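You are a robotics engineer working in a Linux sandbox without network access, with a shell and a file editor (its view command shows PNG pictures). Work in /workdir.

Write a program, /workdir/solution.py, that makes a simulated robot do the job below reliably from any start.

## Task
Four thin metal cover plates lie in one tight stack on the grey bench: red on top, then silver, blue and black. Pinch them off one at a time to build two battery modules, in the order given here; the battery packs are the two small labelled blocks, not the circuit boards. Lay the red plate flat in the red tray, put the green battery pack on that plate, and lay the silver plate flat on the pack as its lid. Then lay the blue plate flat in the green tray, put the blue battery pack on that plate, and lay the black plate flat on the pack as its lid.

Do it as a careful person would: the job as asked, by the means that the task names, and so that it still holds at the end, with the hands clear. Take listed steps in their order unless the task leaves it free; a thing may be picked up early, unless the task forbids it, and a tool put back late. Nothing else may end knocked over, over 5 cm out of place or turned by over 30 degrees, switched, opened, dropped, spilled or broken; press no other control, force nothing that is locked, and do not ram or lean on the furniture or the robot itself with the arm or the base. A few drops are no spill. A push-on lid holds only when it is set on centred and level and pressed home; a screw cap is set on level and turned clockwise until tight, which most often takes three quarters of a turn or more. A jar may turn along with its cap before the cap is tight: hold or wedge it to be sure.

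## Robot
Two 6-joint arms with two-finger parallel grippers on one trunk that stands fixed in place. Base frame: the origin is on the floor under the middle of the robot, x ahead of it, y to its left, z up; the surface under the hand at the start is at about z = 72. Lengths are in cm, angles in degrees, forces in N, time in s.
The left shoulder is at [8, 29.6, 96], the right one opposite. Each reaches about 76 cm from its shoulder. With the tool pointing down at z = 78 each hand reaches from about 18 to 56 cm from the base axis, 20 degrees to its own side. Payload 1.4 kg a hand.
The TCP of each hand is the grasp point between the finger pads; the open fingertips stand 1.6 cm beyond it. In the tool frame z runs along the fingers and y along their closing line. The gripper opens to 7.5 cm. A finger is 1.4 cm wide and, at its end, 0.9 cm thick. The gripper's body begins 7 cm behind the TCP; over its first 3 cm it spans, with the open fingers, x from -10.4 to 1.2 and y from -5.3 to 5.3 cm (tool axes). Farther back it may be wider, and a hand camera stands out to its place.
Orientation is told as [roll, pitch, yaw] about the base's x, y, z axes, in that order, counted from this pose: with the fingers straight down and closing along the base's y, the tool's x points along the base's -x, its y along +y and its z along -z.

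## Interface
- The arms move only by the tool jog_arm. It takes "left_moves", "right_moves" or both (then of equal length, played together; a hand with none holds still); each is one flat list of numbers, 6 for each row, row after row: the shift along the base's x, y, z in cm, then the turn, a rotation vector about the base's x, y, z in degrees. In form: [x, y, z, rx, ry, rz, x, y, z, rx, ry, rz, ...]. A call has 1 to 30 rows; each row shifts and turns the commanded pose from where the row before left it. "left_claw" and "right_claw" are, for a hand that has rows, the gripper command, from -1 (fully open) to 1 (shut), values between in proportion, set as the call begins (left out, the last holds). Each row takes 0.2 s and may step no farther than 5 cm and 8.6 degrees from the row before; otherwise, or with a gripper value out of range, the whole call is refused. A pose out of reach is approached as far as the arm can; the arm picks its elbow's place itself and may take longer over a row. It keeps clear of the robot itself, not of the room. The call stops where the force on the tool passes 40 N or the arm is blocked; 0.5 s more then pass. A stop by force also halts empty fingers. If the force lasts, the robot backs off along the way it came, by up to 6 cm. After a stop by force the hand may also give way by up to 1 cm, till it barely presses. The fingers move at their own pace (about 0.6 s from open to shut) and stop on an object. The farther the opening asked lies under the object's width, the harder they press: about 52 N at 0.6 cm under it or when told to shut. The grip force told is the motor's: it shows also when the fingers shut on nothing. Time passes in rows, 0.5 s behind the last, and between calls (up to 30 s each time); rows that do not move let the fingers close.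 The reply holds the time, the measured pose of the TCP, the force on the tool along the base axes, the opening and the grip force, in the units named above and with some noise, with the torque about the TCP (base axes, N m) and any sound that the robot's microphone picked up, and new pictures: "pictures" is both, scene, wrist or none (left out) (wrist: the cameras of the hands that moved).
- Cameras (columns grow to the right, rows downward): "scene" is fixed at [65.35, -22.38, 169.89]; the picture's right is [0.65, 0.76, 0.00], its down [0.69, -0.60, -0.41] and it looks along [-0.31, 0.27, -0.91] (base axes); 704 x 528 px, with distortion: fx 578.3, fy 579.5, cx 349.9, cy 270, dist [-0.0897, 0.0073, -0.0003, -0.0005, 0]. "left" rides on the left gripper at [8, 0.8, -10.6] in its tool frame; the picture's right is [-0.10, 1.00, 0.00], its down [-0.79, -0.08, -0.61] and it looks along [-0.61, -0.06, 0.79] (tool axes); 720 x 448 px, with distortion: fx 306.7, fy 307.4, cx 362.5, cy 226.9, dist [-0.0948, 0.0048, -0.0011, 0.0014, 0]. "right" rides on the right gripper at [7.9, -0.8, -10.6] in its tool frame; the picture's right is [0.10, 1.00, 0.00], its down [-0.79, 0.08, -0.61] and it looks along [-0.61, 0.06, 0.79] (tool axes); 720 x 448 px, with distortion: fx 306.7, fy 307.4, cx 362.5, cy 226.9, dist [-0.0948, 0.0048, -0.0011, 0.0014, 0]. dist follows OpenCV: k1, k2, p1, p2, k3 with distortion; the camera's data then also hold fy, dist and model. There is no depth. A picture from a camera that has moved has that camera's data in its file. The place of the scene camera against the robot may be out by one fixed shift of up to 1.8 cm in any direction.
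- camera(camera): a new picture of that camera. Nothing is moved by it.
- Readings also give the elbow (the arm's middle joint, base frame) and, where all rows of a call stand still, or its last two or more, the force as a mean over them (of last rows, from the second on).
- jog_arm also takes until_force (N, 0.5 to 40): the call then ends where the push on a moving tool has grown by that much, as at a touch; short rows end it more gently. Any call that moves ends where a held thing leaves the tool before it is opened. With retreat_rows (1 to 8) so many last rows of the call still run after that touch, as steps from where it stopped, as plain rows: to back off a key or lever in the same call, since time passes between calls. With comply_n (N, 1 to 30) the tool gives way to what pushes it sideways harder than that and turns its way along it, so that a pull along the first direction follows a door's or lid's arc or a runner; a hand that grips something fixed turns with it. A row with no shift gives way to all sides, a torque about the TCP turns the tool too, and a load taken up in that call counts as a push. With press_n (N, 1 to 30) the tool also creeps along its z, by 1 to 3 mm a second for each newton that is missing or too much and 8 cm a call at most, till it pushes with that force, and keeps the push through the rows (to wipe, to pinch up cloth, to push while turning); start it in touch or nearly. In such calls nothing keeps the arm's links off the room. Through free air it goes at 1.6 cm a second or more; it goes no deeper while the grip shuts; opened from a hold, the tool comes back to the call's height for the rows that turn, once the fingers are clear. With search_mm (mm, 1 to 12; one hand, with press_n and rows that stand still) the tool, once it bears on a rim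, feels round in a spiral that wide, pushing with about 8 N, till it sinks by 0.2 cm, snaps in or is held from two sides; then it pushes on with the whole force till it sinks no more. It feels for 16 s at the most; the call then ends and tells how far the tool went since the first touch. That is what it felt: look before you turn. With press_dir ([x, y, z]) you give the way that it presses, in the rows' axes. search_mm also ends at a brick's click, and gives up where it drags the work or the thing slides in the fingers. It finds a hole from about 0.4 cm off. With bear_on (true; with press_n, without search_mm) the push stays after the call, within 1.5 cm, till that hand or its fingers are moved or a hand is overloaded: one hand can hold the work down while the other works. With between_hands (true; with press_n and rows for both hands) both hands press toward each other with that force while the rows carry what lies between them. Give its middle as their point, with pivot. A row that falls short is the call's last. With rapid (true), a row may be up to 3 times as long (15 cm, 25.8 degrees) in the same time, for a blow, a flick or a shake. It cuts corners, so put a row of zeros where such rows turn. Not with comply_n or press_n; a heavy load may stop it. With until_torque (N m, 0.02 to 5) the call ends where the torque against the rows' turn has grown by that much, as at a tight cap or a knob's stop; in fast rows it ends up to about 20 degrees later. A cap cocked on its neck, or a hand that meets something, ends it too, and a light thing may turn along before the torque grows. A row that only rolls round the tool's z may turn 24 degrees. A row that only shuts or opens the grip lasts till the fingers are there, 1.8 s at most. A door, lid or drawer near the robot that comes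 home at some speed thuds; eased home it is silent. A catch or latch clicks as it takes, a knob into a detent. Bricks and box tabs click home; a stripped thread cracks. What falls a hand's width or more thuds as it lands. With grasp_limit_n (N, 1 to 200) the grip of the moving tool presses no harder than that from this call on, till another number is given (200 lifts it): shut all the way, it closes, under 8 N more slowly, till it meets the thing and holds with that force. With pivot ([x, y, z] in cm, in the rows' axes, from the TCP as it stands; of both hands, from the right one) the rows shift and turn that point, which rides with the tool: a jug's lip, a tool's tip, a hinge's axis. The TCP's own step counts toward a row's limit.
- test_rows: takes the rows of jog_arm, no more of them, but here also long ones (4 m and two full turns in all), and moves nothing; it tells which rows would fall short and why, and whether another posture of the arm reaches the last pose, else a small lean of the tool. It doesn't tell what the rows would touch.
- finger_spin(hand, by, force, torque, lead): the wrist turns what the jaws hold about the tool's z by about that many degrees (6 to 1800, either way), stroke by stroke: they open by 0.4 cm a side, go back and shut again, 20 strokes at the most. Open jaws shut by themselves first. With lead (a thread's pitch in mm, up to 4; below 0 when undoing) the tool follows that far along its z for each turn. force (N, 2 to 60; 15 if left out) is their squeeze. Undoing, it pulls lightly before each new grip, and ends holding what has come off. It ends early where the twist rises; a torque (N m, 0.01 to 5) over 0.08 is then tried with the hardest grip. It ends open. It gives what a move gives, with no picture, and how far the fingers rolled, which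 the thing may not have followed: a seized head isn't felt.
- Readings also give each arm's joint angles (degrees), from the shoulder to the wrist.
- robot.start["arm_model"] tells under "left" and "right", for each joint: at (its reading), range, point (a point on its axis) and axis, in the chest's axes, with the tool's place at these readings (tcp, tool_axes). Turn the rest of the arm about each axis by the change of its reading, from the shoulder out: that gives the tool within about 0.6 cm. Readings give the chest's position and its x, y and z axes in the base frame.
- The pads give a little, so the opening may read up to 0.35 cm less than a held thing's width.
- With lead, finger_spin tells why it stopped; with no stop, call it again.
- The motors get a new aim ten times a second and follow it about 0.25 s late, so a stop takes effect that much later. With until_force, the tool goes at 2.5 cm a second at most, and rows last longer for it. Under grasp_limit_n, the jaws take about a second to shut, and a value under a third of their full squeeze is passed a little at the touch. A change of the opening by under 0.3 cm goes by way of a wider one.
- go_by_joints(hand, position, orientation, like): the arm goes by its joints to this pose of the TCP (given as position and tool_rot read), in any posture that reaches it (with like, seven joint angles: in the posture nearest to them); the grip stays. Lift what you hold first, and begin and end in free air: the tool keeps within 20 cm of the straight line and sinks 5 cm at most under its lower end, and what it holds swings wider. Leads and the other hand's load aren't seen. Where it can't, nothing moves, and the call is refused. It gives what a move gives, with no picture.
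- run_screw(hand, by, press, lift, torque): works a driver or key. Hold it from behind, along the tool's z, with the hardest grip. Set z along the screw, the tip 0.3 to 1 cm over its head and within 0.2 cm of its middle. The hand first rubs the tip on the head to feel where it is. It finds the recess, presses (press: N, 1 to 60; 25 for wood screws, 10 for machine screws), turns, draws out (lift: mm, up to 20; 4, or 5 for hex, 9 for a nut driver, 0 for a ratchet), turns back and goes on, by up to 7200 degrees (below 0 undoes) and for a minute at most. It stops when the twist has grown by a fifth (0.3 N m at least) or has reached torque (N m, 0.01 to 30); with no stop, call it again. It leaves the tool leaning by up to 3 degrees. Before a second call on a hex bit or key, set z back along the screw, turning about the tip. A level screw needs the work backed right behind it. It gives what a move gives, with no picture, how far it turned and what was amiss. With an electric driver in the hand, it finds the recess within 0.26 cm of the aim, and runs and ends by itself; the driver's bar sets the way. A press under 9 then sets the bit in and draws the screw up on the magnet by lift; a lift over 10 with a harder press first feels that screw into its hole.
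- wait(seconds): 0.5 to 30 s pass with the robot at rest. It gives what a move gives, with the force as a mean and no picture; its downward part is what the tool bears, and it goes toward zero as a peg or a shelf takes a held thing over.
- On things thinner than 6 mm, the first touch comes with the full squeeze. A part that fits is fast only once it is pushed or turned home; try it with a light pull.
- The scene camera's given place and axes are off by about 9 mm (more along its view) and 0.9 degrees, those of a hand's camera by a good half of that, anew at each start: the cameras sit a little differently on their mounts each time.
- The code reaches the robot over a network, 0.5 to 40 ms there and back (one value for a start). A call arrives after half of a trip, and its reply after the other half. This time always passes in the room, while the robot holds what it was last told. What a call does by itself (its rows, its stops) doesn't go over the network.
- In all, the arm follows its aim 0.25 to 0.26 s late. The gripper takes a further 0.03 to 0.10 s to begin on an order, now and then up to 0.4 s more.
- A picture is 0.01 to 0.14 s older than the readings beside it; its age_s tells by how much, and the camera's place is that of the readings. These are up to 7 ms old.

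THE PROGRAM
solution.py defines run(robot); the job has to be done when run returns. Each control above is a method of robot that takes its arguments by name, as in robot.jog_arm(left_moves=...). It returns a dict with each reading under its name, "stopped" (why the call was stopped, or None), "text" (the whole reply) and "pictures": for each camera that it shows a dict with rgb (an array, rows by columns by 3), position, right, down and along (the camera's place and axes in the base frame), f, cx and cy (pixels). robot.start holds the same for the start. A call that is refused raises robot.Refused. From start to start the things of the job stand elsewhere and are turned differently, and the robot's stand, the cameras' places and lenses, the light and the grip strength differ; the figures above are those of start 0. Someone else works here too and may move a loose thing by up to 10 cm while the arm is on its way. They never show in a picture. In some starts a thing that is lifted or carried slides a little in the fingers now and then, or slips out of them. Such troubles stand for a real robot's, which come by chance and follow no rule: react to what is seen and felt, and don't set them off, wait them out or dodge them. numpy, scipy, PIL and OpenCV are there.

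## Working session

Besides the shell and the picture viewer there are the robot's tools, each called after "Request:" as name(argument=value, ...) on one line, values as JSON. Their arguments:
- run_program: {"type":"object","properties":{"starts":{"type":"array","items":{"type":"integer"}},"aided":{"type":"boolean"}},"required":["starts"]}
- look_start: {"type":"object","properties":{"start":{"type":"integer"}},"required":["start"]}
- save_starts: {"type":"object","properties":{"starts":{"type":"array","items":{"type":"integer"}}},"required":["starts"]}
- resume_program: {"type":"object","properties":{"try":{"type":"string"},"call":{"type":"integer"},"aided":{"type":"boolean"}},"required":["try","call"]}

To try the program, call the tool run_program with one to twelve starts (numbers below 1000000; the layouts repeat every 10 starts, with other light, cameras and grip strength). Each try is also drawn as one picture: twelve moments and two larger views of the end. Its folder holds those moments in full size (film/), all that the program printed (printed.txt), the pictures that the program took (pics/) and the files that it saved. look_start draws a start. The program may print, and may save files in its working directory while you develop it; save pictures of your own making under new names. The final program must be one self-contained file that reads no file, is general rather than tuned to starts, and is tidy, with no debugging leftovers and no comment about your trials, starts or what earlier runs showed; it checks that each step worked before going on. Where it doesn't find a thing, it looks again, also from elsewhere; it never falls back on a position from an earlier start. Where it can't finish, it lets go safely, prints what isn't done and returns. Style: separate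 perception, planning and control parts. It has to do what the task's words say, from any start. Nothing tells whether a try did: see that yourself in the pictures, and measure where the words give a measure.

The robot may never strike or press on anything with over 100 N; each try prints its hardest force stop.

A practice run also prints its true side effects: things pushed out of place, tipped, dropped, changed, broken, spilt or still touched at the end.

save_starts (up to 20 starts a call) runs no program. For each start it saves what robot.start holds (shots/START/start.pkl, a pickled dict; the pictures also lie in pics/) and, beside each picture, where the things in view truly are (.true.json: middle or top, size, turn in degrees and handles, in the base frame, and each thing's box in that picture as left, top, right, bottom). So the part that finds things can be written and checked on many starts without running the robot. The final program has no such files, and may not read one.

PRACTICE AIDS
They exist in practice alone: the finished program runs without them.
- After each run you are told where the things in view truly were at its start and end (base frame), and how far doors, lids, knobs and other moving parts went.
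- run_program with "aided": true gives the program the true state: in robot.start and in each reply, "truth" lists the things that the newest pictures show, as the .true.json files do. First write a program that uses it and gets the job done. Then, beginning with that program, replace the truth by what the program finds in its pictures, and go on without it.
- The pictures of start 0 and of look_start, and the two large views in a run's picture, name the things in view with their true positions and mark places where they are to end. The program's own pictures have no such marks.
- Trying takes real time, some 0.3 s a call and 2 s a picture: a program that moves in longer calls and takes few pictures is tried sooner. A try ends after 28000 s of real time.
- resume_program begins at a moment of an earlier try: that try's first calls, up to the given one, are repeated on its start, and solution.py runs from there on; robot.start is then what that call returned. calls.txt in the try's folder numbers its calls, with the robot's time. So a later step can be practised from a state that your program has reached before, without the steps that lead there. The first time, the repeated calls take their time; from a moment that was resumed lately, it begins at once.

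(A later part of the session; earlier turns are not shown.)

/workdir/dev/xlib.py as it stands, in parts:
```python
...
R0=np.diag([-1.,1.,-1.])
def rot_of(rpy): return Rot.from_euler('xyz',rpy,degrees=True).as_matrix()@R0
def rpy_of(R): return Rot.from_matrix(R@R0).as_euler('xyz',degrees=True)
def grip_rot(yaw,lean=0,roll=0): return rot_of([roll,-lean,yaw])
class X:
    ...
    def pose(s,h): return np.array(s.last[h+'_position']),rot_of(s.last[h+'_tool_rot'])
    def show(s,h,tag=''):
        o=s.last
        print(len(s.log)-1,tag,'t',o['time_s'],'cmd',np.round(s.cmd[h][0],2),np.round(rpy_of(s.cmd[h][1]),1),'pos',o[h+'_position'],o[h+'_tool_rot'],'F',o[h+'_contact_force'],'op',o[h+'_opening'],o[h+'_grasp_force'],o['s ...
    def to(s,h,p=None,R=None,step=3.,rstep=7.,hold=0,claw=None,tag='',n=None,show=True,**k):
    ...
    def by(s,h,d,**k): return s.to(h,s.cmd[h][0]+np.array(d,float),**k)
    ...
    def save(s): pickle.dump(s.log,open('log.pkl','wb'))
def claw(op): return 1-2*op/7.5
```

```bash
cd /workdir/runs/002_start0; ls . pics | head -40; cut -c1-170 printed.txt | grep -v '^left\|^right\|^chest' | head -64
```

```text
.:
calls.txt
film
film.png
log.pkl
pics
printed.txt
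solution.py

pics:
000_left.json
000_left.png
000_right.json
000_right.png
000_scene.json
000_scene.png
001_right.json
001_right.png
005_right.json
005_right.png
011_right.json
011_right.png
062_right.json
062_right.png
062_scene.json
062_scene.png
063_right.json
063_right.png
066_right.json
066_right.png
070_right.json
070_right.png
073_right.json
073_right.png
076_right.json
076_right.png
080_right.json
080_right.png
083_right.json
083_right.png
1 above t 3.6 cmd [ 44. -27.  88.] [ 0.  0. 90.] pos [43.86, -27.09, 88.21] [-0.4, 0.0, 89.6] F [-3.4, -1.8, 0.0] op 7.48 0.0 
time_s: 3.6
2 still t 4.7 cmd [ 44. -27.  88.] [ 0.  0. 90.] pos [43.87, -27.09, 88.21] [-0.4, 0.0, 89.6] F [-4.2, -1.6, -0.1] op 7.48 0.1 
3 still t 5.9 cmd [ 44. -27.  88.] [ 0.  0. 90.] pos [43.87, -27.08, 88.22] [-0.4, 0.0, 89.6] F [-4.6, -0.5, -0.3] op 7.48 0.0 
4 lower t 7.4 cmd [ 44. -27.  80.] [ 0.  0. 90.] pos [44.23, -27.03, 80.52] [-0.7, -0.1, 89.6] F [-0.8, -0.7, 2.0] op 7.48 0.1 
5  t 8.3 cmd [ 43.77 -26.97  77.48] [ 0.7  0.1 90.4] pos [44.0, -27.01, 77.94] [0.2, 0.1, 89.8] F [0.6, -0.4, 1.8] op 7.48 0.0 
6  t 9.2 cmd [ 43.77 -26.96  77.54] [ 0.5 -0.  90.6] pos [43.84, -27.06, 77.68] [0.2, 0.1, 90.4] F [0.6, -0.5, -0.1] op 7.48 0.0 
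7  t 10.2 cmd [ 43.93 -26.9   77.86] [ 0.3 -0.1 90.2] pos [43.77, -27.05, 77.72] [0.4, 0.1, 90.3] F [-1.6, -0.3, -0.1] op 7.48 0.1 
8  t 11.1 cmd [ 44.16 -26.85  78.14] [-0.1 -0.2 89.9] pos [44.15, -26.98, 77.99] [0.0, -0.1, 90.2] F [-0.4, 0.0, -0.3] op 7.48 0.1 
9 78 t 11.8 cmd [ 44.16 -26.85  78.14] [-0.1 -0.2 89.9] pos [44.15, -26.98, 77.99] [0.0, -0.1, 90.2] F [-0.9, -1.1, -1.1] op 7.48 0.0 
10 small t 12.6 cmd [ 44.16 -26.85  78.04] [-0.1 -0.2 89.9] pos [44.15, -26.98, 77.98] [0.0, -0.1, 90.2] F [-1.5, -0.2, -0.3] op 7.48 0.0 
11 small t 13.3 cmd [ 44.16 -26.85  77.94] [-0.1 -0.2 89.9] pos [44.16, -26.98, 77.99] [0.0, -0.1, 90.2] F [-0.9, 0.3, 0.0] op 7.48 0.1 
12 small t 14.0 cmd [ 44.16 -26.85  77.84] [-0.1 -0.2 89.9] pos [44.19, -26.99, 77.99] [-0.1, -0.1, 90.2] F [-0.1, -0.3, 0.3] op 7.48 0.1 
13 small t 14.7 cmd [ 44.16 -26.85  77.74] [-0.1 -0.2 89.9] pos [44.25, -26.93, 77.97] [-0.2, -0.2, 90.2] F [0.5, 0.7, 0.5] op 7.48 0.1 
14 small t 15.5 cmd [ 44.16 -26.85  77.64] [-0.1 -0.2 89.9] pos [44.31, -26.91, 77.99] [-0.4, -0.2, 90.2] F [-0.5, 0.2, 1.5] op 7.48 0.0 
15 small t 16.2 cmd [ 44.16 -26.85  77.54] [-0.1 -0.2 89.9] pos [44.4, -26.92, 77.98] [-0.6, -0.2, 90.2] F [-0.6, 0.0, 1.3] op 7.48 0.2 
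16 small t 16.9 cmd [ 44.16 -26.85  77.44] [-0.1 -0.2 89.9] pos [44.45, -26.87, 77.96] [-0.7, -0.3, 90.2] F [-1.0, -0.6, 1.2] op 7.48 0.1 
17 small t 17.6 cmd [ 44.16 -26.85  77.34] [-0.1 -0.2 89.9] pos [44.49, -26.87, 77.89] [-0.8, -0.3, 90.2] F [0.2, -0.2, 1.9] op 7.48 0.1 
18 small t 18.4 cmd [ 44.16 -26.85  77.24] [-0.1 -0.2 89.9] pos [44.34, -26.88, 77.75] [-0.7, -0.2, 90.2] F [0.7, -0.1, 1.5] op 7.48 0.0 
19 small t 19.1 cmd [ 44.16 -26.85  77.14] [-0.1 -0.2 89.9] pos [44.39, -26.87, 77.67] [-0.8, -0.3, 90.2] F [-3.0, -0.6, 2.1] op 7.48 0.1 
20 small t 19.8 cmd [ 44.16 -26.85  77.04] [-0.1 -0.2 89.9] pos [44.32, -26.93, 77.52] [-0.6, -0.2, 90.2] F [-1.8, -0.1, 1.5] op 7.48 0.1 
21 small t 20.5 cmd [ 44.16 -26.85  76.94] [-0.1 -0.2 89.9] pos [44.4, -26.86, 77.42] [-0.8, -0.3, 90.3] F [-1.2, -0.3, 2.8] op 7.48 0.0 
22 small t 21.3 cmd [ 44.16 -26.85  76.84] [-0.1 -0.2 89.9] pos [44.41, -26.9, 77.42] [-0.8, -0.3, 90.2] F [-0.6, -0.6, 2.1] op 7.48 0.0 
23 small t 22.0 cmd [ 44.16 -26.85  76.74] [-0.1 -0.2 89.9] pos [44.38, -26.92, 77.18] [-0.6, -0.2, 90.2] F [-2.4, -0.3, 2.1] op 7.48 0.1 
24 small up t 22.7 cmd [ 44.16 -26.85  76.84] [-0.1 -0.2 89.9] pos [44.37, -26.9, 77.19] [-0.6, -0.2, 90.2] F [-0.5, 0.2, 0.3] op 7.48 0.1 
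25 small up t 23.4 cmd [ 44.16 -26.85  76.94] [-0.1 -0.2 89.9] pos [44.38, -26.95, 77.19] [-0.6, -0.2, 90.2] F [0.0, 0.7, 1.1] op 7.48 0.2 
26 small up t 24.2 cmd [ 44.16 -26.85  77.04] [-0.1 -0.2 89.9] pos [44.37, -26.95, 77.2] [-0.5, -0.2, 90.2] F [0.8, -0.4, -0.8] op 7.48 0.1 
27 small up t 24.9 cmd [ 44.16 -26.85  77.14] [-0.1 -0.2 89.9] pos [44.3, -26.92, 77.22] [-0.3, -0.2, 90.2] F [-1.6, 0.1, -0.2] op 7.48 0.1 
28 small up t 25.6 cmd [ 44.16 -26.85  77.24] [-0.1 -0.2 89.9] pos [44.31, -26.95, 77.22] [-0.3, -0.2, 90.2] F [0.2, 0.1, 0.6] op 7.48 0.0 
29 small up t 26.3 cmd [ 44.16 -26.85  77.34] [-0.1 -0.2 89.9] pos [44.26, -26.94, 77.25] [-0.3, -0.1, 90.1] F [5.1, 0.0, -2.1] op 7.48 0.0 
30 small up t 27.1 cmd [ 44.16 -26.85  77.44] [-0.1 -0.2 89.9] pos [44.2, -26.93, 77.23] [-0.2, -0.1, 90.1] F [1.4, -0.4, -1.1] op 7.48 0.0 
31 small up t 27.8 cmd [ 44.16 -26.85  77.54] [-0.1 -0.2 89.9] pos [44.17, -26.94, 77.23] [-0.2, -0.1, 90.1] F [2.7, -0.4, -0.6] op 7.48 0.0 
32 small up t 28.5 cmd [ 44.16 -26.85  77.64] [-0.1 -0.2 89.9] pos [44.08, -26.93, 77.31] [0.1, -0.1, 90.1] F [2.7, 0.4, -1.0] op 7.48 0.1 
33 small up t 29.2 cmd [ 44.16 -26.85  77.74] [-0.1 -0.2 89.9] pos [44.08, -26.93, 77.3] [0.1, -0.1, 90.1] F [3.3, 1.0, -1.0] op 7.48 0.0 
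34 small x t 30.0 cmd [ 44.26 -26.85  77.74] [-0.1 -0.2 89.9] pos [43.97, -26.99, 77.29] [0.3, 0.0, 90.1] F [0.7, 0.6, -2.0] op 7.48 0.1 
35 small x t 30.7 cmd [ 44.36 -26.85  77.74] [-0.1 -0.2 89.9] pos [43.96, -26.96, 77.32] [0.4, 0.0, 90.1] F [-0.2, -1.5, -2.5] op 7.48 0.1 
36 small x t 31.4 cmd [ 44.46 -26.85  77.74] [-0.1 -0.2 89.9] pos [44.19, -26.98, 77.45] [0.2, 0.0, 90.1] F [-1.7, 0.2, -1.6] op 7.48 0.0 
37 small x t 32.1 cmd [ 44.56 -26.85  77.74] [-0.1 -0.2 89.9] pos [44.42, -26.87, 77.62] [-0.2, -0.1, 90.1] F [-1.8, -0.9, -0.3] op 7.48 0.0 
38 small x t 32.9 cmd [ 44.66 -26.85  77.74] [-0.1 -0.2 89.9] pos [44.52, -26.9, 77.66] [-0.3, -0.1, 90.1] F [-2.0, -0.3, -0.2] op 7.48 0.0 
39 small x t 33.6 cmd [ 44.76 -26.85  77.74] [-0.1 -0.2 89.9] pos [44.66, -26.93, 77.74] [-0.4, -0.2, 90.0] F [-5.8, -0.9, 1.2] op 7.48 0.1 
40 small x t 34.3 cmd [ 44.86 -26.85  77.74] [-0.1 -0.2 89.9] pos [44.8, -26.88, 77.86] [-0.5, -0.2, 90.1] F [-2.3, -0.6, 0.9] op 7.48 0.1 
41 small x t 35.0 cmd [ 44.96 -26.85  77.74] [-0.1 -0.2 89.9] pos [44.92, -26.88, 77.95] [-0.7, -0.2, 90.0] F [-2.8, -0.5, 1.8] op 7.48 0.0 
42 small y t 35.8 cmd [ 44.96 -26.75  77.74] [-0.1 -0.2 89.9] pos [45.0, -26.81, 77.99] [-0.7, -0.2, 90.1] F [-4.4, -0.9, 0.8] op 7.48 0.1 
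43 small y t 36.5 cmd [ 44.96 -26.65  77.74] [-0.1 -0.2 89.9] pos [44.99, -26.74, 77.98] [-0.7, -0.2, 90.2] F [-2.6, -0.6, 0.9] op 7.48 0.0 
44 small y t 37.2 cmd [ 44.96 -26.55  77.74] [-0.1 -0.2 89.9] pos [45.0, -26.68, 77.99] [-0.8, -0.2, 90.2] F [-3.5, -1.0, 1.7] op 7.48 0.0 
45 small y t 37.9 cmd [ 44.96 -26.45  77.74] [-0.1 -0.2 89.9] pos [44.98, -26.62, 77.98] [-0.8, -0.2, 90.2] F [-3.1, -1.7, 0.5] op 7.48 0.0 
46 small y t 38.6 cmd [ 44.96 -26.35  77.74] [-0.1 -0.2 89.9] pos [45.03, -26.48, 78.03] [-0.8, -0.2, 90.2] F [-3.0, -2.3, 0.0] op 7.48 0.0 
47 small y t 39.4 cmd [ 44.96 -26.25  77.74] [-0.1 -0.2 89.9] pos [45.0, -26.43, 78.03] [-0.7, -0.2, 90.2] F [-4.1, -1.9, 1.4] op 7.48 0.1 
48 small y t 40.1 cmd [ 44.96 -26.15  77.74] [-0.1 -0.2 89.9] pos [45.05, -26.29, 78.08] [-0.8, -0.2, 90.2] F [-3.9, -1.5, 1.3] op 7.48 0.1 
49 small y t 40.8 cmd [ 44.96 -26.05  77.74] [-0.1 -0.2 89.9] pos [45.02, -26.13, 78.07] [-0.8, -0.3, 90.2] F [-2.6, -1.1, 1.3] op 7.48 0.1 
50  t 41.7 cmd [ 43.94 -26.92  76.17] [ 0.7  0.1 89.7] pos [44.1, -26.71, 76.71] [-0.3, -0.1, 89.8] F [0.1, 0.5, 1.4] op 7.48 0.1 
51  t 42.7 cmd [ 43.84 -27.21  75.96] [ 1.   0.2 89.9] pos [44.0, -27.02, 76.45] [0.1, 0.0, 89.7] F [0.1, 0.9, 1.6] op 7.48 0.1 
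52  t 43.6 cmd [ 43.84 -27.19  76.01] [ 0.9  0.2 90.2] pos [43.99, -27.06, 76.38] [0.2, 0.0, 90.1] F [0.1, 1.1, 1.9] op 7.48 0.0 
53  t 44.5 cmd [ 43.85 -27.13  76.13] [ 0.7  0.2 90.1] pos [43.98, -27.05, 76.38] [0.3, 0.0, 90.1] F [-1.0, -0.2, 1.5] op 7.48 0.1 
54 76.5 t 45.2 cmd [ 43.85 -27.13  76.13] [ 0.7  0.2 90.1] pos [43.98, -27.05, 76.38] [0.3, 0.0, 90.1] F [-2.6, 0.5, 0.9] op 7.48 0.0 
55 narrow t 47.0 cmd [ 43.85 -27.13  76.13] [ 0.7  0.2 90.1] pos [43.96, -27.07, 76.38] [0.3, 0.1, 90.2] F [-2.2, 0.0, 0.4] op 3.03 0.1 
56 down t 47.7 cmd [ 43.85 -27.13  75.93] [ 0.7  0.2 90.1] pos [43.95, -27.08, 76.33] [0.4, 0.1, 90.1] F [-0.9, 1.2, 2.4] op 3.03 0.0 
57 down t 48.5 cmd [ 43.85 -27.13  75.73] [ 0.7  0.2 90.1] pos [44.03, -26.97, 76.18] [0.2, 0.1, 90.3] F [2.0, 0.2, 1.0] op 3.03 0.0 
58 down t 49.2 cmd [ 43.85 -27.13  75.53] [ 0.7  0.2 90.1] pos [44.16, -27.02, 76.06] [0.0, 0.0, 90.2] F [-0.4, 0.9, 1.6] op 3.03 0.1 
59 down t 49.9 cmd [ 43.85 -27.13  75.33] [ 0.7  0.2 90.1] pos [44.15, -26.99, 75.92] [-0.1, 0.0, 90.2] F [0.6, -0.1, 3.3] op 3.03 0.1 
60 down t 50.6 cmd [ 43.85 -27.13  75.13] [ 0.7  0.2 90.1] pos [44.14, -26.98, 75.69] [0.0, 0.0, 90.2] F [0.3, 0.0, 1.2] op 3.03 0.0 
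61 down t 51.4 cmd [ 43.85 -27.13  74.93] [ 0.7  0.2 90.1] pos [44.18, -26.99, 75.5] [-0.1, 0.0, 90.2] F [-0.6, -0.9, 3.0] op 3.03 0.0 
62 down t 52.1 cmd [ 43.85 -27.13  74.73] [ 0.7  0.2 90.1] pos [44.19, -27.02, 75.26] [0.0, 0.0, 90.2] F [0.6, 0.7, 1.4] op 3.03 0.0 
63 down t 52.8 cmd [ 43.85 -27.13  74.53] [ 0.7  0.2 90.1] pos [44.18, -26.99, 75.07] [-0.1, 0.0, 90.2] F [-0.1, -0.2, 1.7] op 3.03 0.0 
```

```bash
cd /workdir; python3 -c "
import pickle,numpy as np,cv2
L=pickle.load(open('runs/002_start0/log.pkl','rb'))
P=[(i,o['pictures']['right']) for i,(t,k,o) in enumerate(L) if o.get('pictures') and 'right' in o['pictures']]
print([i for i,p in P])
d=dict(P)
a=np.hstack([d[1]['rgb'],d[54]['rgb']])
b=cv2.resize(d[70]['rgb'][100:280,250:490],None,fx=6,fy=6,interpolation=cv2.INTER_CUBIC)[:900]
cv2.imwrite('pics/a.png',np.vstack([a,b])[:,:,::-1])
print(L[70][2]['truth'][0], L[70][2].keys())
"
```

```text
[0, 1, 4, 9, 54, 55, 58, 61, 64, 67, 70, 73, 74]
{'name': 'aluminium plate', 'centre': [44.0, -27.0, 72.7], 'size': [8.0, 5.0, 0.2], 'yaw': -90.0, 'tilt': 0, 'foot_top_z': [72.6, 72.8]} dict_keys(['stopped', 'text', 'time_s', 'left_position', 'left_tool_rot', 'left_contact_force', 'left_wrist_torque', 'left_opening', 'left_grasp_force', 'left_joint angles', 'left_elbow', 'right_position', 'right_tool_rot', 'right_contact_force', 'right_wrist_torque', 'right_opening', 'right_grasp_force', 'right_joint angles', 'right_elbow', "right joints allow a turn about the tool's z of", 'chest position', 'chest axes', 'truth', 'pictures'])
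```

View /workdir/pics/a.png

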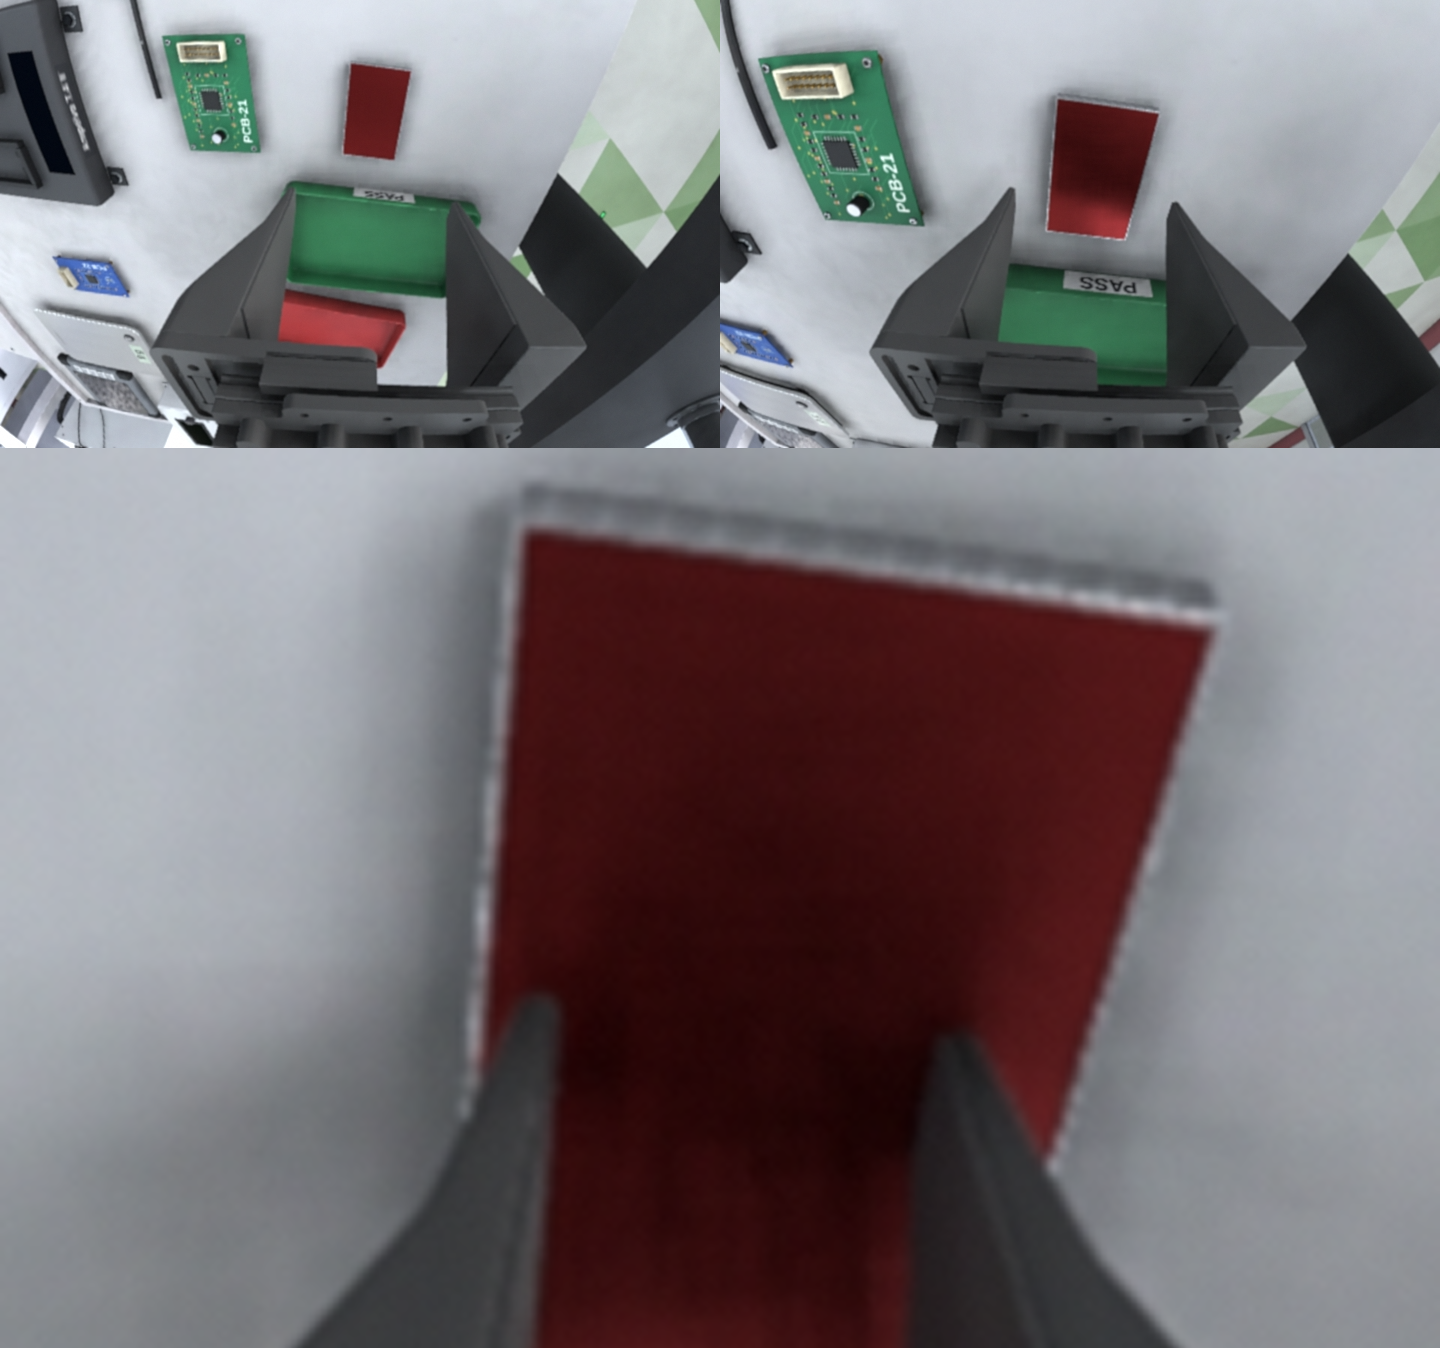

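```bash
cd /workdir/dev; cat > vis.py <<'EOF'
import numpy as np, cv2, pickle
from scipy.spatial.transform import Rotation as Rot
from scipy.optimize import least_squares
from scipy.ndimage import map_coordinates
from xlib import rot_of, rpy_of
class Cam:
    def __init__(s,p):
        s.rgb=p['rgb']; s.p=np.array(p['position'],float)
        M=np.array([p['right'],p['down'],p['along']],float).T
        u,_,v=np.linalg.svd(M); s.R=u@v
        s.K=np.array([[p['f'],0,p['cx']],[0,p['fy'],p['cy']],[0,0,1.]]); s.D=np.array(p['dist'],float)
    def pix(s,Pc):
        x=Pc[...,0]/Pc[...,2]; y=Pc[...,1]/Pc[...,2]; r=x*x+y*y; k1,k2,p1,p2,k3=s.D
        g=1+k1*r+k2*r*r+k3*r**3
        return np.stack([s.K[0,0]*(x*g+2*p1*x*y+p2*(r+2*x*x))+s.K[0,2], s.K[1,1]*(y*g+p1*(r+2*y*y)+2*p2*x*y)+s.K[1,2]],-1)
    def proj(s,P): return s.pix((np.asarray(P,float)-s.p)@s.R)
    def norm(s,uv):
        uv=np.asarray(uv,float)
        n=cv2.undistortPointsIter(uv.reshape(-1,1,2),s.K,s.D,None,None,(3,30,1e-9)).reshape(-1,2)
        return np.c_[n,np.ones(len(n))]
    def hit(s,uv,z):
        d=s.norm(uv)@s.R.T
        return s.p+d*((z-s.p[2])/d[:,2])[:,None]
def corners(c,yaw,L,W):
    a=np.radians(yaw); u=np.array([np.cos(a),np.sin(a),0]); v=np.array([-np.sin(a),np.cos(a),0])
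    return np.array([c+u*L/2*i+v*W/2*j for i,j in((1,1),(-1,1),(-1,-1),(1,-1))])
def red_quad(cam,near):
    im=cam.rgb.astype(np.float32)
    m=((im[...,0]>1.7*im[...,1])&(im[...,0]>25)).astype(np.uint8)
    n,lab,st,cen=cv2.connectedComponentsWithStats(m)
    k=min([i for i in range(1,n) if st[i,4]>200],key=lambda i:np.linalg.norm(cen[i]-near))
    c=max(cv2.findContours((lab==k).astype(np.uint8),cv2.RETR_EXTERNAL,cv2.CHAIN_APPROX_NONE)[0],key=len)
    return c[:,0].astype(float)
def edge_pts(cam,Q,feat,rng=4):
    out=[]
    for e in range(4):
        t=np.linspace(.06,.94,50)[:,None]; P=Q[e]*(1-t)+Q[(e+1)%4]*t
        uv=cam.proj(P); tg=np.gradient(uv,axis=0); tg/=np.linalg.norm(tg,axis=1)[:,None]
        nr=np.c_[tg[:,1],-tg[:,0]]
        if np.dot(nr[25],uv[25]-cam.proj(Q.mean(0)))<0: nr=-nr
        s=np.arange(-rng,rng+.01,.25)
        S=uv[:,None]+nr[:,None]*s[None,:,None]
        pr=map_coordinates(feat,[S[...,1],S[...,0]],order=3,mode='nearest')
        g=np.gradient(pr,axis=1)
        for i in range(len(uv)):
            k=np.argmax(g[i])
            if 0<k<len(s)-1 and g[i,k]>3:
                a,b,c=g[i,k-1:k+2]; o=s[k]+.25*.5*(a-c)/(a-2*b+c)
                out.append((e,*(uv[i]+nr[i]*o)))
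    return np.array(out)
def fit_cam(cam,Q,pts):
    n=cam.norm(pts[:,1:]); e=pts[:,0].astype(int); p0,R0=cam.p.copy(),cam.R.copy()
    def res(x):
        R=Rot.from_rotvec(x[3:]).as_matrix()@R0; q=(Q-p0-x[:3])@R
        l=np.cross(q,np.roll(q,-1,0)); l/=np.linalg.norm(l[:,:2],axis=1)[:,None]
        return (l[e]*n).sum(1)*cam.K[0,0]
    r=least_squares(res,np.zeros(6),loss='cauchy',f_scale=.3)
    cam.p=p0+r.x[:3]; cam.R=Rot.from_rotvec(r.x[3:]).as_matrix()@R0
    return np.median(abs(r.fun))
def true_cam(pic,c,yaw,L=7.9,W=4.9):
    cam=Cam(pic); c=np.array(c,float)
    ct=red_quad(cam,cam.proj(c)); P=cam.hit(ct,c[2])
    (cx,cy),(w,h),a=cv2.minAreaRect(P[:,:2].astype(np.float32))
    if w<h: w,h,a=h,w,a+90
    a=yaw+(a-yaw+90)%180-90
    uv=cam.proj(corners(np.array([cx,cy,c[2]]),a,w,h)); Q=corners(c,yaw,L,W)
    ok,rv,tv=cv2.solvePnP(Q,uv,cam.K,cam.D,cv2.Rodrigues(cam.R.T)[0],-cam.R.T@cam.p,True)
    cam.R=cv2.Rodrigues(rv)[0].T; cam.p=-cam.R@tv.ravel()
    f=cam.rgb[...,1].astype(np.float32)
    for rng in (6,3,2):
        m=fit_cam(cam,Q,edge_pts(cam,Q,f,rng))
    return cam,m
def true_tool(o,h,cam):
    c0=Cam(o['pictures'][h]); p=np.array(o[h+'_position']); R=rot_of(o[h+'_tool_rot'])
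    dR=cam.R@c0.R.T
    return cam.p+dR@(p-c0.p), dR@R
EOF
python3 -c "
from vis import *
L=pickle.load(open('../runs/002_start0/log.pkl','rb'))
for i,(t,k,o) in enumerate(L):
    if o.get('pictures') and 'right' in o['pictures']:
        cam,m=true_cam(o['pictures']['right'],[44,-27,72.8],-90)
        p,R=true_tool(o,'right',cam)
        print(i,round(m,3),o['right_position'],o['right_tool_rot'],'true',np.round(p,2),np.round(rpy_of(R),2),'d',np.round(p-o['right_position'],2),np.round(rpy_of(R)-o['right_tool_rot'],2))
"
```

```text
0 0.153 [34.0, -51.3, 90.37] [-0.8, -0.1, -0.2] true [ 31.97 -53.09  92.37] [-2.41 -2.12  0.82] d [-2.03 -1.79  2.  ] [-1.61 -2.02  1.02]
1 0.14 [43.86, -27.09, 88.21] [-0.4, 0.0, 89.6] true [ 44.28 -26.83  89.43] [-2.32  2.23 91.27] d [0.42 0.26 1.22] [-1.92  2.23  1.67]
4 0.151 [44.23, -27.03, 80.52] [-0.7, -0.1, 89.6] true [ 44.81 -27.16  81.4 ] [-2.1   0.93 91.26] d [ 0.58 -0.13  0.88] [-1.4   1.03  1.66]
9 0.154 [44.15, -26.98, 77.99] [0.0, -0.1, 90.2] true [ 44.75 -27.13  78.71] [-1.14  0.56 91.94] d [ 0.6  -0.15  0.72] [-1.14  0.66  1.74]
54 0.159 [43.98, -27.05, 76.38] [0.3, 0.0, 90.1] true [ 44.57 -27.08  77.08] [-1.07  0.5  91.91] d [ 0.59 -0.03  0.7 ] [-1.37  0.5   1.81]
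55 0.125 [43.96, -27.07, 76.38] [0.3, 0.1, 90.2] true [ 44.56 -27.1   77.09] [-0.97  0.79 92.04] d [ 0.6  -0.03  0.71] [-1.27  0.69  1.84]
58 0.131 [44.16, -27.02, 76.06] [0.0, 0.0, 90.2] true [ 44.77 -27.06  76.74] [-0.93  0.57 92.08] d [ 0.61 -0.04  0.68] [-0.93  0.57  1.88]
61 0.139 [44.18, -26.99, 75.5] [-0.1, 0.0, 90.2] true [ 44.8  -27.04  76.17] [-1.21  0.65 92.04] d [ 0.62 -0.05  0.67] [-1.11  0.65  1.84]
64 0.126 [44.2, -27.01, 74.89] [0.0, 0.0, 90.2] true [ 44.78 -27.07  75.52] [-1.34  0.61 92.03] d [ 0.58 -0.06  0.63] [-1.34  0.61  1.83]
67 0.117 [44.13, -27.03, 74.32] [0.0, 0.0, 90.2] true [ 44.72 -27.08  74.96] [-1.31  0.68 92.05] d [ 0.59 -0.05  0.64] [-1.31  0.68  1.85]
70 0.131 [44.14, -27.01, 74.17] [-0.1, 0.0, 90.2] true [ 44.71 -27.03  74.87] [-1.49  0.68 92.04] d [ 0.57 -0.02  0.7 ] [-1.39  0.68  1.84]
73 0.122 [44.17, -27.03, 74.16] [0.0, 0.1, 90.2] true [ 44.71 -27.02  74.87] [-1.48  0.82 92.05] d [0.54 0.01 0.71] [-1.48  0.72  1.85]
74 0.132 [43.58, -27.18, 78.08] [1.3, 0.3, 90.2] true [ 44.3  -27.19  78.77] [ 0.1   0.93 91.43] d [ 0.72 -0.01  0.69] [-1.2   0.63  1.23]
```

```bash
cd /workdir/dev; cat >> xlib.py <<'EOF'
def land(x,h,p,R,tries=5,rise=1.2,tol=0.025,quiet=True):
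    p=np.array(p,float)
    if not hasattr(x,'lag'): x.lag=(np.array([-.15,-.1,-.55]),Rot.from_euler('y',.7,degrees=True).as_matrix())
    for i in range(tries):
        C=p+x.lag[0]; CR=x.lag[1]@R
        x.to(h,C+[0,0,rise],CR,show=False,hold=1,tag='rise')
        x.to(h,C,n=5,hold=1,show=not quiet,tag='land')
        q,Q=x.pose(h); e=p-q; er=Rot.from_matrix(R@Q.T).as_rotvec(degrees=True)
        if abs(e[2])<tol and np.abs(e[:2]).max()<.12 and np.abs(er).max()<.35: break
        x.lag=(x.lag[0]+e*.8,Rot.from_rotvec(er*.8,degrees=True).as_matrix()@x.lag[1])
    x.show(h,'landed after %d'%(i+1))
def plates(o): return [(t['centre'],t['yaw'],t['tilt']) for t in o['truth'] if 'plate' in t['name']]
EOF
cat > e2.py <<'EOF'
def run(robot):
    x=X(robot); h='right'
    try:
        x.to(h,[40,-40,80],grip_rot(90),hold=2,pictures='wrist',tag='fing')
        for op in (5.,2.5,0.): x.to(h,claw=claw(op),hold=3,pictures='wrist',tag='fing')
        R=grip_rot(88.2,0.6,1.3)
        x.to(h,[43.8,-27,78],R)
        land(x,h,[43.83,-26.95,75.2],R,quiet=False)
        x.to(h,pictures='wrist',tag='view')
        for i in range(8): x.by(h,[0,0,-.2],tag='touch',pictures='wrist' if i==7 else 'none')
        zt=x.pose(h)[0][2]
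        x.by(h,[0,0,2.5]); x.to(h,claw=claw(6.2),hold=1)
        for d in (0.0,0.05,0.1,0.15,0.2,0.25,0.3,0.35):
            print('=== depth',d)
            land(x,h,[43.83,-26.95,zt-d],R)
            x.to(h,claw=claw(4.7),hold=2,tag='close',pictures='wrist')
            c=x.cmd[h][0].copy()
            x.by(h,[0,0,2.5],n=5,tag='lift',pictures='wrist'); print(plates(x.last))
            x.to(h,c,n=8,hold=1,tag='back')
            x.to(h,claw=claw(6.2),hold=1,show=False)
        x.by(h,[0,0,6],pictures='both'); print(plates(x.last))
    finally:
        x.save()
EOF
cat xlib.py e2.py > ../solution.py
```

```text
(no output)
```

Request:
run_program(starts=[0], aided=true)

```text
start 0: the program ran to its end; ended at 150 s after 109 calls; force stops 0; side effects: none; picture: runs/003_start0/film.png
truly, at the start (base frame, cm): aluminium plate middle [44.0, -27.0, 72.7], turned -90.0 degrees; red rework tray middle [46.4, 4.5, 73.2], turned 173.0 degrees; battery pack middle [43.0, 22.5, 73.1], turned -158.0 degrees; aluminium plate middle [44.0, -27.0, 72.5], turned -90.0 degrees; aluminium plate middle [44.0, -27.0, 72.3], turned -90.0 degrees; green pass tray middle [42.0, -13.0, 73.2], turned 0.0 degrees; battery pack middle [56.1, 25.4, 73.1], turned -132.0 degrees; aluminium plate middle [44.0, -27.0, 72.1], turned -90.0 degrees; flash button middle [59.2, -49.0, 77.2], slid to -0.0 (shut 0.0, open 0.4); test button middle [59.2, -44.0, 77.2], slid to -0.0 (shut 0.0, open 0.4); inspect button middle [65.0, 37.0, 78.7], slid to -0.0 (shut 0.0, open 0.4); tester lid clamp middle [67.1, -61.8, 81.7], turned to 90.0 degrees (shut 0.0, open 90.0); circuit board middle [58.0, -27.0, 72.9], turned -86.0 degrees; engrave button middle [65.0, 45.0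, 78.7], slid to -0.0 (shut 0.0, open 0.4); tester lid middle [72.8, -52.0, 80.0], turned to -0.0 degrees (shut 0.0, open 100.0); hex key middle [65.5, -31.0, 72.2], turned -85.0 degrees
truly, at the end (base frame, cm): aluminium plate middle [43.7, -27.2, 72.7], turned -91.0 degrees; red rework tray middle [46.4, 4.5, 73.2], turned 173.0 degrees; battery pack middle [43.0, 22.5, 73.1], turned -158.0 degrees; aluminium plate middle [43.7, -27.1, 72.5], turned -91.0 degrees; aluminium plate middle [44.0, -27.0, 72.3], turned -91.0 degrees; green pass tray middle [42.0, -13.0, 73.2], turned 0.0 degrees; battery pack middle [56.1, 25.4, 73.1], turned -132.0 degrees; aluminium plate middle [44.0, -27.0, 72.1], turned -90.0 degrees; circuit board middle [58.0, -27.0, 72.9], turned -86.0 degrees; hex key middle [65.5, -31.0, 72.2], turned -85.0 degrees; test button middle [59.2, -44.0, 77.2], slid to -0.0 (shut 0.0, open 0.4); flash button middle [59.2, -49.0, 77.2], slid to -0.0 (shut 0.0, open 0.4); inspect button middle [65.0, 37.0, 78.7], slid to -0.0 (shut 0.0, open 0.4); tester lid middle [72.8, -52.0, 80.0], turned to -0.0 degrees (shut 0.0, open 100.0); engrave button middle [65.0, 45.0, 78.7], slid to -0.0 (shut 0.0, open 0.4); sprung pin bed middle [73.0, -52.0, 76.8], slid to -0.0 (shut 0.0, open 0.1)
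truly, parts that move: flash button slides from 0 (shut) to 4 (open) mm: -0 at the start, -0 to -0 on the way, -0 at the end; test button slides from 0 (shut) to 4 (open) mm: -0 at the start, -0 to -0 on the way, -0 at the end; inspect button slides from 0 (shut) to 4 (open) mm: -0 at the start, -0 to -0 on the way, -0 at the end; tester lid clamp turns from 0 (shut) to 90 (open) degrees: 90 at the start, 90 to 90 on the way, 90 at the end; engrave button slides from 0 (shut) to 4 (open) mm: -0 at the start, -0 to -0 on the way, -0 at the end; tester lid turns from 0 (shut) to 100 (open) degrees: -0 at the start, -0 to -0 on the way, -0 at the end; sprung pin bed slides from 0 (shut) to 1 (open) mm: -0 at the start, -0 to -0 on the way, -0 at the end
 [ 1.8 -0.7 88. ] pos [43.91, -26.89, 74.0] [1.3, -0.7, 88.3] F [-0.5, -0.3, 1.6] op 4.94 19.9 
=== depth 0.25
80 landed after 5 t 108.4 cmd [ 43.79 -27.01  73.38] [ 1.7 -0.6 88.2] pos [43.85, -26.99, 73.96] [1.1, -0.7, 88.1] F [-0.7, -1.1, 1.7] op 6.25 0.0 
81 close t 109.9 cmd [ 43.79 -27.01  73.38] [ 1.7 -0.6 88.2] pos [43.81, -26.99, 73.94] [1.3, -0.6, 88.1] F [-3.5, -0.7, 2.3] op 4.88 19.0 
82 lift t 111.4 cmd [ 43.79 -27.01  75.88] [ 1.7 -0.6 88.2] pos [43.22, -27.05, 75.27] [2.5, -0.3, 88.2] F [0.1, -0.2, -2.4] op 4.88 19.0 
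[([43.3, -27.3, 74.0], -90.0, 1), ([44.0, -27.0, 72.5], -91.0, 0), ([44.0, -27.0, 72.3], -90.0, 0), ([44.0, -27.0, 72.1], -90.0, 0)]
83 back t 113.8 cmd [ 43.79 -27.01  73.38] [ 1.7 -0.6 88.2] pos [43.97, -26.92, 73.99] [1.0, -0.6, 88.2] F [-1.3, -0.6, 1.3] op 4.88 18.5 
=== depth 0.3
94 landed after 5 t 128.2 cmd [ 43.74 -26.93  73.36] [ 1.8 -0.7 88.2] pos [43.64, -26.97, 73.8] [1.8, -0.5, 88.3] F [-2.3, -0.6, 1.8] op 6.19 0.0 
95 close t 129.5 cmd [ 43.74 -26.93  73.36] [ 1.8 -0.7 88.2] pos [43.73, -26.94, 73.81] [1.6, -0.4, 88.3] F [-0.9, -0.4, 0.0] op 4.9 20.4 
96 lift t 131.0 cmd [ 43.74 -26.93  75.86] [ 1.8 -0.7 88.2] pos [43.16, -27.08, 75.26] [2.7, -0.2, 88.3] F [1.5, 2.4, -4.1] op 4.9 19.5 
[([43.3, -27.3, 74.1], -91.0, 1), ([43.2, -27.2, 73.9], -91.0, 1), ([43.8, -27.0, 72.3], -91.0, 0), ([44.0, -27.0, 72.1], -90.0, 0)]
97 back t 133.4 cmd [ 43.74 -26.93  73.36] [ 1.8 -0.7 88.2] pos [43.94, -26.97, 73.97] [1.1, -0.6, 88.2] F [0.2, 0.3, 1.6] op 4.9 20.3 
=== depth 0.35
104 landed after 3 t 142.6 cmd [ 43.63 -26.99  73.21] [ 2.  -0.6 88. ] pos [43.93, -26.98, 73.82] [1.1, -0.6, 88.2] F [-1.8, -1.2, 2.7] op 6.24 0.1 
105 close t 144.2 cmd [ 43.63 -26.99  73.21] [ 2.  -0.6 88. ] pos [43.89, -26.99, 73.77] [1.2, -0.6, 88.2] F [-2.1, 0.2, 2.1] op 4.95 19.9 
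106 lift t 145.7 cmd [ 43.63 -26.99  75.71] [ 2.  -0.6 88. ] pos [43.09, -27.07, 75.16] [2.8, -0.2, 88.2] F [1.4, 0.3, -3.9] op 4.95 20.0 
[([43.2, -27.3, 74.0], -91.0, 2), ([43.2, -27.2, 73.8], -90.0, 2), ([44.0, -27.0, 72.3], -91.0, 0), ([44.0, -27.0, 72.1], -90.0, 0)]
107 back t 148.1 cmd [ 43.63 -26.99  73.21] [ 2.  -0.6 88. ] pos [43.79, -26.99, 73.79] [1.5, -0.5, 88.2] F [-0.6, 0.3, 1.1] op 4.95 20.1 
109  t 150.1 cmd [ 43.63 -26.99  79.21] [ 2.  -0.6 88. ] pos [43.16, -27.02, 78.97] [2.6, -0.3, 88.3] F [-2.4, -1.0, -1.4] op 6.23 0.1 
[([43.7, -27.2, 72.7], -91.0, 0), ([43.7, -27.1, 72.5], -91.0, 0), ([44.0, -27.0, 72.3], -91.0, 0), ([44.0, -27.0, 72.1], -90.0, 0)]
```

```bash
cd /workdir; d=$(ls -d runs/* | tail -1); echo $d; sed 's/cmd \[[^]]*\] \[[^]]*\] //' $d/printed.txt | cut -c1-170
```

```text
runs/003_start0
1 fing t 3.6 pos [40.17, -40.1, 80.41] [-0.6, 0.2, 89.6] F [0.4, -1.2, 2.0] op 7.48 0.0 
2 fing t 5.2 pos [40.17, -40.13, 80.36] [-0.7, 0.1, 89.8] F [-0.5, -0.8, 2.1] op 5.01 0.1 
3 fing t 6.7 pos [40.14, -40.08, 80.24] [-0.4, 0.1, 89.8] F [-2.3, -0.1, 1.4] op 2.52 0.1 
4 fing t 8.2 pos [40.15, -40.12, 80.24] [-0.5, 0.0, 90.0] F [0.7, -0.7, 0.7] op 0.01 40.1 
5  t 9.8 pos [43.98, -27.03, 78.19] [0.6, -0.4, 88.5] F [-5.3, -2.1, 1.1] op 0.01 39.5 
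7 land t 12.4 pos [44.07, -27.02, 75.13] [1.3, -0.6, 88.4] F [0.1, 0.5, 1.6] op 0.01 40.4 
9 land t 15.1 pos [43.74, -26.98, 75.0] [1.6, -0.5, 88.2] F [0.0, 0.1, 1.6] op 0.01 39.9 
11 land t 17.7 pos [43.83, -27.01, 75.31] [1.2, -0.6, 88.1] F [-1.0, 0.3, 1.5] op 0.01 40.1 
13 land t 20.4 pos [43.84, -27.0, 75.29] [1.2, -0.6, 88.2] F [-0.9, 0.4, 1.3] op 0.01 40.3 
15 land t 23.0 pos [43.85, -26.91, 75.17] [1.1, -0.6, 88.1] F [-0.2, -0.2, 1.8] op 0.01 40.0 
15 landed after 5 t 23.0 pos [43.85, -26.91, 75.17] [1.1, -0.6, 88.1] F [-0.2, -0.2, 1.8] op 0.01 40.0 
16 view t 23.8 pos [43.85, -26.91, 75.16] [1.1, -0.6, 88.1] F [-0.9, 0.0, 1.7] op 0.01 40.3 
17 touch t 24.5 pos [43.88, -26.93, 74.99] [1.1, -0.6, 88.1] F [-0.9, -0.9, 2.2] op 0.01 39.7 
18 touch t 25.2 pos [43.78, -26.95, 74.75] [1.2, -0.6, 88.1] F [-2.8, 0.1, 1.9] op 0.01 40.0 
19 touch t 25.9 pos [43.73, -26.91, 74.49] [1.3, -0.6, 88.2] F [-0.6, -0.6, 1.7] op 0.01 39.9 
20 touch t 26.7 pos [43.76, -26.92, 74.36] [1.3, -0.6, 88.1] F [-0.8, 1.0, 2.1] op 0.01 40.1 
21 touch t 27.4 pos [43.83, -26.91, 74.2] [1.1, -0.6, 88.1] F [-0.4, -0.6, 1.3] op 0.01 39.3 
22 touch t 28.1 pos [43.83, -26.91, 74.17] [1.1, -0.6, 88.1] F [-0.8, -1.1, 3.3] op 0.01 40.4 
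23 touch t 28.9 pos [43.84, -26.92, 74.14] [1.1, -0.6, 88.1] F [-1.4, -0.1, 4.3] op 0.01 40.0 
24 touch t 29.6 pos [43.85, -26.92, 74.15] [1.1, -0.6, 88.1] F [-1.9, 0.0, 5.5] op 0.01 39.6 
25  t 30.3 pos [42.99, -27.09, 74.84] [3.0, -0.2, 88.1] F [3.0, 0.3, -2.8] op 0.01 40.3 
26  t 31.6 pos [43.0, -27.08, 74.93] [3.1, -0.2, 88.1] F [0.5, -0.6, -2.8] op 6.16 0.0 
=== depth 0.0
30 landed after 2 t 36.9 pos [43.81, -26.94, 74.17] [1.3, -0.6, 88.1] F [-1.0, -0.5, 1.2] op 6.16 0.1 
31 close t 38.3 pos [43.87, -26.9, 74.12] [1.1, -0.7, 88.1] F [0.7, 0.0, 1.6] op 4.67 0.0 
32 lift t 39.8 pos [43.13, -27.05, 75.51] [2.6, -0.4, 88.1] F [-0.2, 0.9, -2.3] op 4.67 0.1 
[([44.5, -27.0, 72.7], -91.0, 0), ([44.0, -27.0, 72.5], -90.0, 0), ([44.0, -27.0, 72.3], -90.0, 0), ([44.0, -27.0, 72.1], -90.0, 0)]
33 back t 42.1 pos [43.68, -26.92, 74.14] [1.5, -0.6, 88.1] F [-2.3, -0.5, 1.0] op 4.67 0.0 
=== depth 0.05
42 landed after 4 t 53.9 pos [43.73, -26.98, 74.1] [1.6, -0.6, 88.2] F [-1.5, -0.1, 1.3] op 6.16 0.1 
43 close t 55.2 pos [43.84, -26.97, 74.05] [1.4, -0.6, 88.3] F [-1.2, 0.5, 2.6] op 4.94 15.6 
44 lift t 56.7 pos [43.15, -27.03, 75.31] [3.1, -0.2, 88.3] F [-1.4, 0.2, -2.7] op 4.94 15.1 
[([43.2, -27.2, 73.8], -91.0, 1), ([43.8, -27.0, 72.5], -91.0, 0), ([44.0, -27.0, 72.3], -90.0, 0), ([44.0, -27.0, 72.1], -90.0, 0)]
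45 back t 59.1 pos [43.81, -26.94, 74.16] [1.5, -0.6, 88.3] F [0.1, 0.0, 1.2] op 4.94 14.9 
=== depth 0.1
50 landed after 2 t 65.5 pos [43.88, -26.93, 74.04] [1.1, -0.7, 88.3] F [-0.5, 0.1, 1.7] op 6.21 0.1 
51 close t 66.8 pos [43.85, -26.95, 73.99] [1.1, -0.6, 88.4] F [-0.5, -0.4, 2.4] op 4.92 15.6 
52 lift t 68.4 pos [43.13, -27.08, 75.37] [2.6, -0.2, 88.3] F [3.1, -0.6, -4.7] op 4.92 14.7 
[([43.2, -27.3, 74.0], -90.0, 1), ([44.0, -27.0, 72.5], -91.0, 0), ([44.0, -27.0, 72.3], -90.0, 0), ([44.0, -27.0, 72.1], -90.0, 0)]
53 back t 70.7 pos [43.81, -26.96, 74.0] [1.3, -0.5, 88.3] F [-2.1, 0.0, 1.1] op 4.92 15.4 
=== depth 0.15
56 landed after 1 t 74.5 pos [43.87, -26.99, 73.98] [1.1, -0.6, 88.3] F [-0.6, 0.2, 1.7] op 6.23 0.0 
57 close t 75.8 pos [43.82, -26.96, 73.95] [1.2, -0.5, 88.3] F [-0.7, 0.3, 3.0] op 4.91 18.9 
58 lift t 77.4 pos [43.16, -27.08, 75.45] [2.5, -0.2, 88.3] F [2.0, 0.7, -2.2] op 4.91 18.9 
[([43.2, -27.3, 74.1], -91.0, 1), ([44.0, -27.0, 72.5], -91.0, 0), ([44.0, -27.0, 72.3], -90.0, 0), ([44.0, -27.0, 72.1], -90.0, 0)]
59 back t 79.7 pos [43.84, -27.01, 73.94] [1.2, -0.5, 88.2] F [-1.0, 0.0, 1.9] op 4.91 18.6 
=== depth 0.2
66 landed after 3 t 88.8 pos [43.79, -27.01, 73.94] [1.3, -0.5, 88.2] F [-0.8, -0.1, 1.4] op 6.2 0.1 
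67 close t 90.1 pos [43.79, -26.96, 73.92] [1.4, -0.7, 88.2] F [-2.9, -1.2, 1.7] op 4.94 20.2 
68 lift t 91.7 pos [43.16, -27.06, 75.37] [3.0, -0.3, 88.2] F [0.7, 0.5, -2.9] op 4.94 19.6 
[([43.2, -27.3, 74.1], -90.0, 1), ([43.2, -27.2, 73.9], -91.0, 1), ([44.0, -27.0, 72.3], -90.0, 0), ([44.0, -27.0, 72.1], -90.0, 0)]
69 back t 94.0 pos [43.91, -26.89, 74.0] [1.3, -0.7, 88.3] F [-0.5, -0.3, 1.6] op 4.94 19.9 
=== depth 0.25
80 landed after 5 t 108.4 pos [43.85, -26.99, 73.96] [1.1, -0.7, 88.1] F [-0.7, -1.1, 1.7] op 6.25 0.0 
81 close t 109.9 pos [43.81, -26.99, 73.94] [1.3, -0.6, 88.1] F [-3.5, -0.7, 2.3] op 4.88 19.0 
82 lift t 111.4 pos [43.22, -27.05, 75.27] [2.5, -0.3, 88.2] F [0.1, -0.2, -2.4] op 4.88 19.0 
[([43.3, -27.3, 74.0], -90.0, 1), ([44.0, -27.0, 72.5], -91.0, 0), ([44.0, -27.0, 72.3], -90.0, 0), ([44.0, -27.0, 72.1], -90.0, 0)]
83 back t 113.8 pos [43.97, -26.92, 73.99] [1.0, -0.6, 88.2] F [-1.3, -0.6, 1.3] op 4.88 18.5 
=== depth 0.3
94 landed after 5 t 128.2 pos [43.64, -26.97, 73.8] [1.8, -0.5, 88.3] F [-2.3, -0.6, 1.8] op 6.19 0.0 
95 close t 129.5 pos [43.73, -26.94, 73.81] [1.6, -0.4, 88.3] F [-0.9, -0.4, 0.0] op 4.9 20.4 
96 lift t 131.0 pos [43.16, -27.08, 75.26] [2.7, -0.2, 88.3] F [1.5, 2.4, -4.1] op 4.9 19.5 
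[([43.3, -27.3, 74.1], -91.0, 1), ([43.2, -27.2, 73.9], -91.0, 1), ([43.8, -27.0, 72.3], -91.0, 0), ([44.0, -27.0, 72.1], -90.0, 0)]
97 back t 133.4 pos [43.94, -26.97, 73.97] [1.1, -0.6, 88.2] F [0.2, 0.3, 1.6] op 4.9 20.3 
=== depth 0.35
104 landed after 3 t 142.6 pos [43.93, -26.98, 73.82] [1.1, -0.6, 88.2] F [-1.8, -1.2, 2.7] op 6.24 0.1 
105 close t 144.2 pos [43.89, -26.99, 73.77] [1.2, -0.6, 88.2] F [-2.1, 0.2, 2.1] op 4.95 19.9 
106 lift t 145.7 pos [43.09, -27.07, 75.16] [2.8, -0.2, 88.2] F [1.4, 0.3, -3.9] op 4.95 20.0 
[([43.2, -27.3, 74.0], -91.0, 2), ([43.2, -27.2, 73.8], -90.0, 2), ([44.0, -27.0, 72.3], -91.0, 0), ([44.0, -27.0, 72.1], -90.0, 0)]
107 back t 148.1 pos [43.79, -26.99, 73.79] [1.5, -0.5, 88.2] F [-0.6, 0.3, 1.1] op 4.95 20.1 
109  t 150.1 pos [43.16, -27.02, 78.97] [2.6, -0.3, 88.3] F [-2.4, -1.0, -1.4] op 6.23 0.1 
[([43.7, -27.2, 72.7], -91.0, 0), ([43.7, -27.1, 72.5], -91.0, 0), ([44.0, -27.0, 72.3], -91.0, 0), ([44.0, -27.0, 72.1], -90.0, 0)]
```

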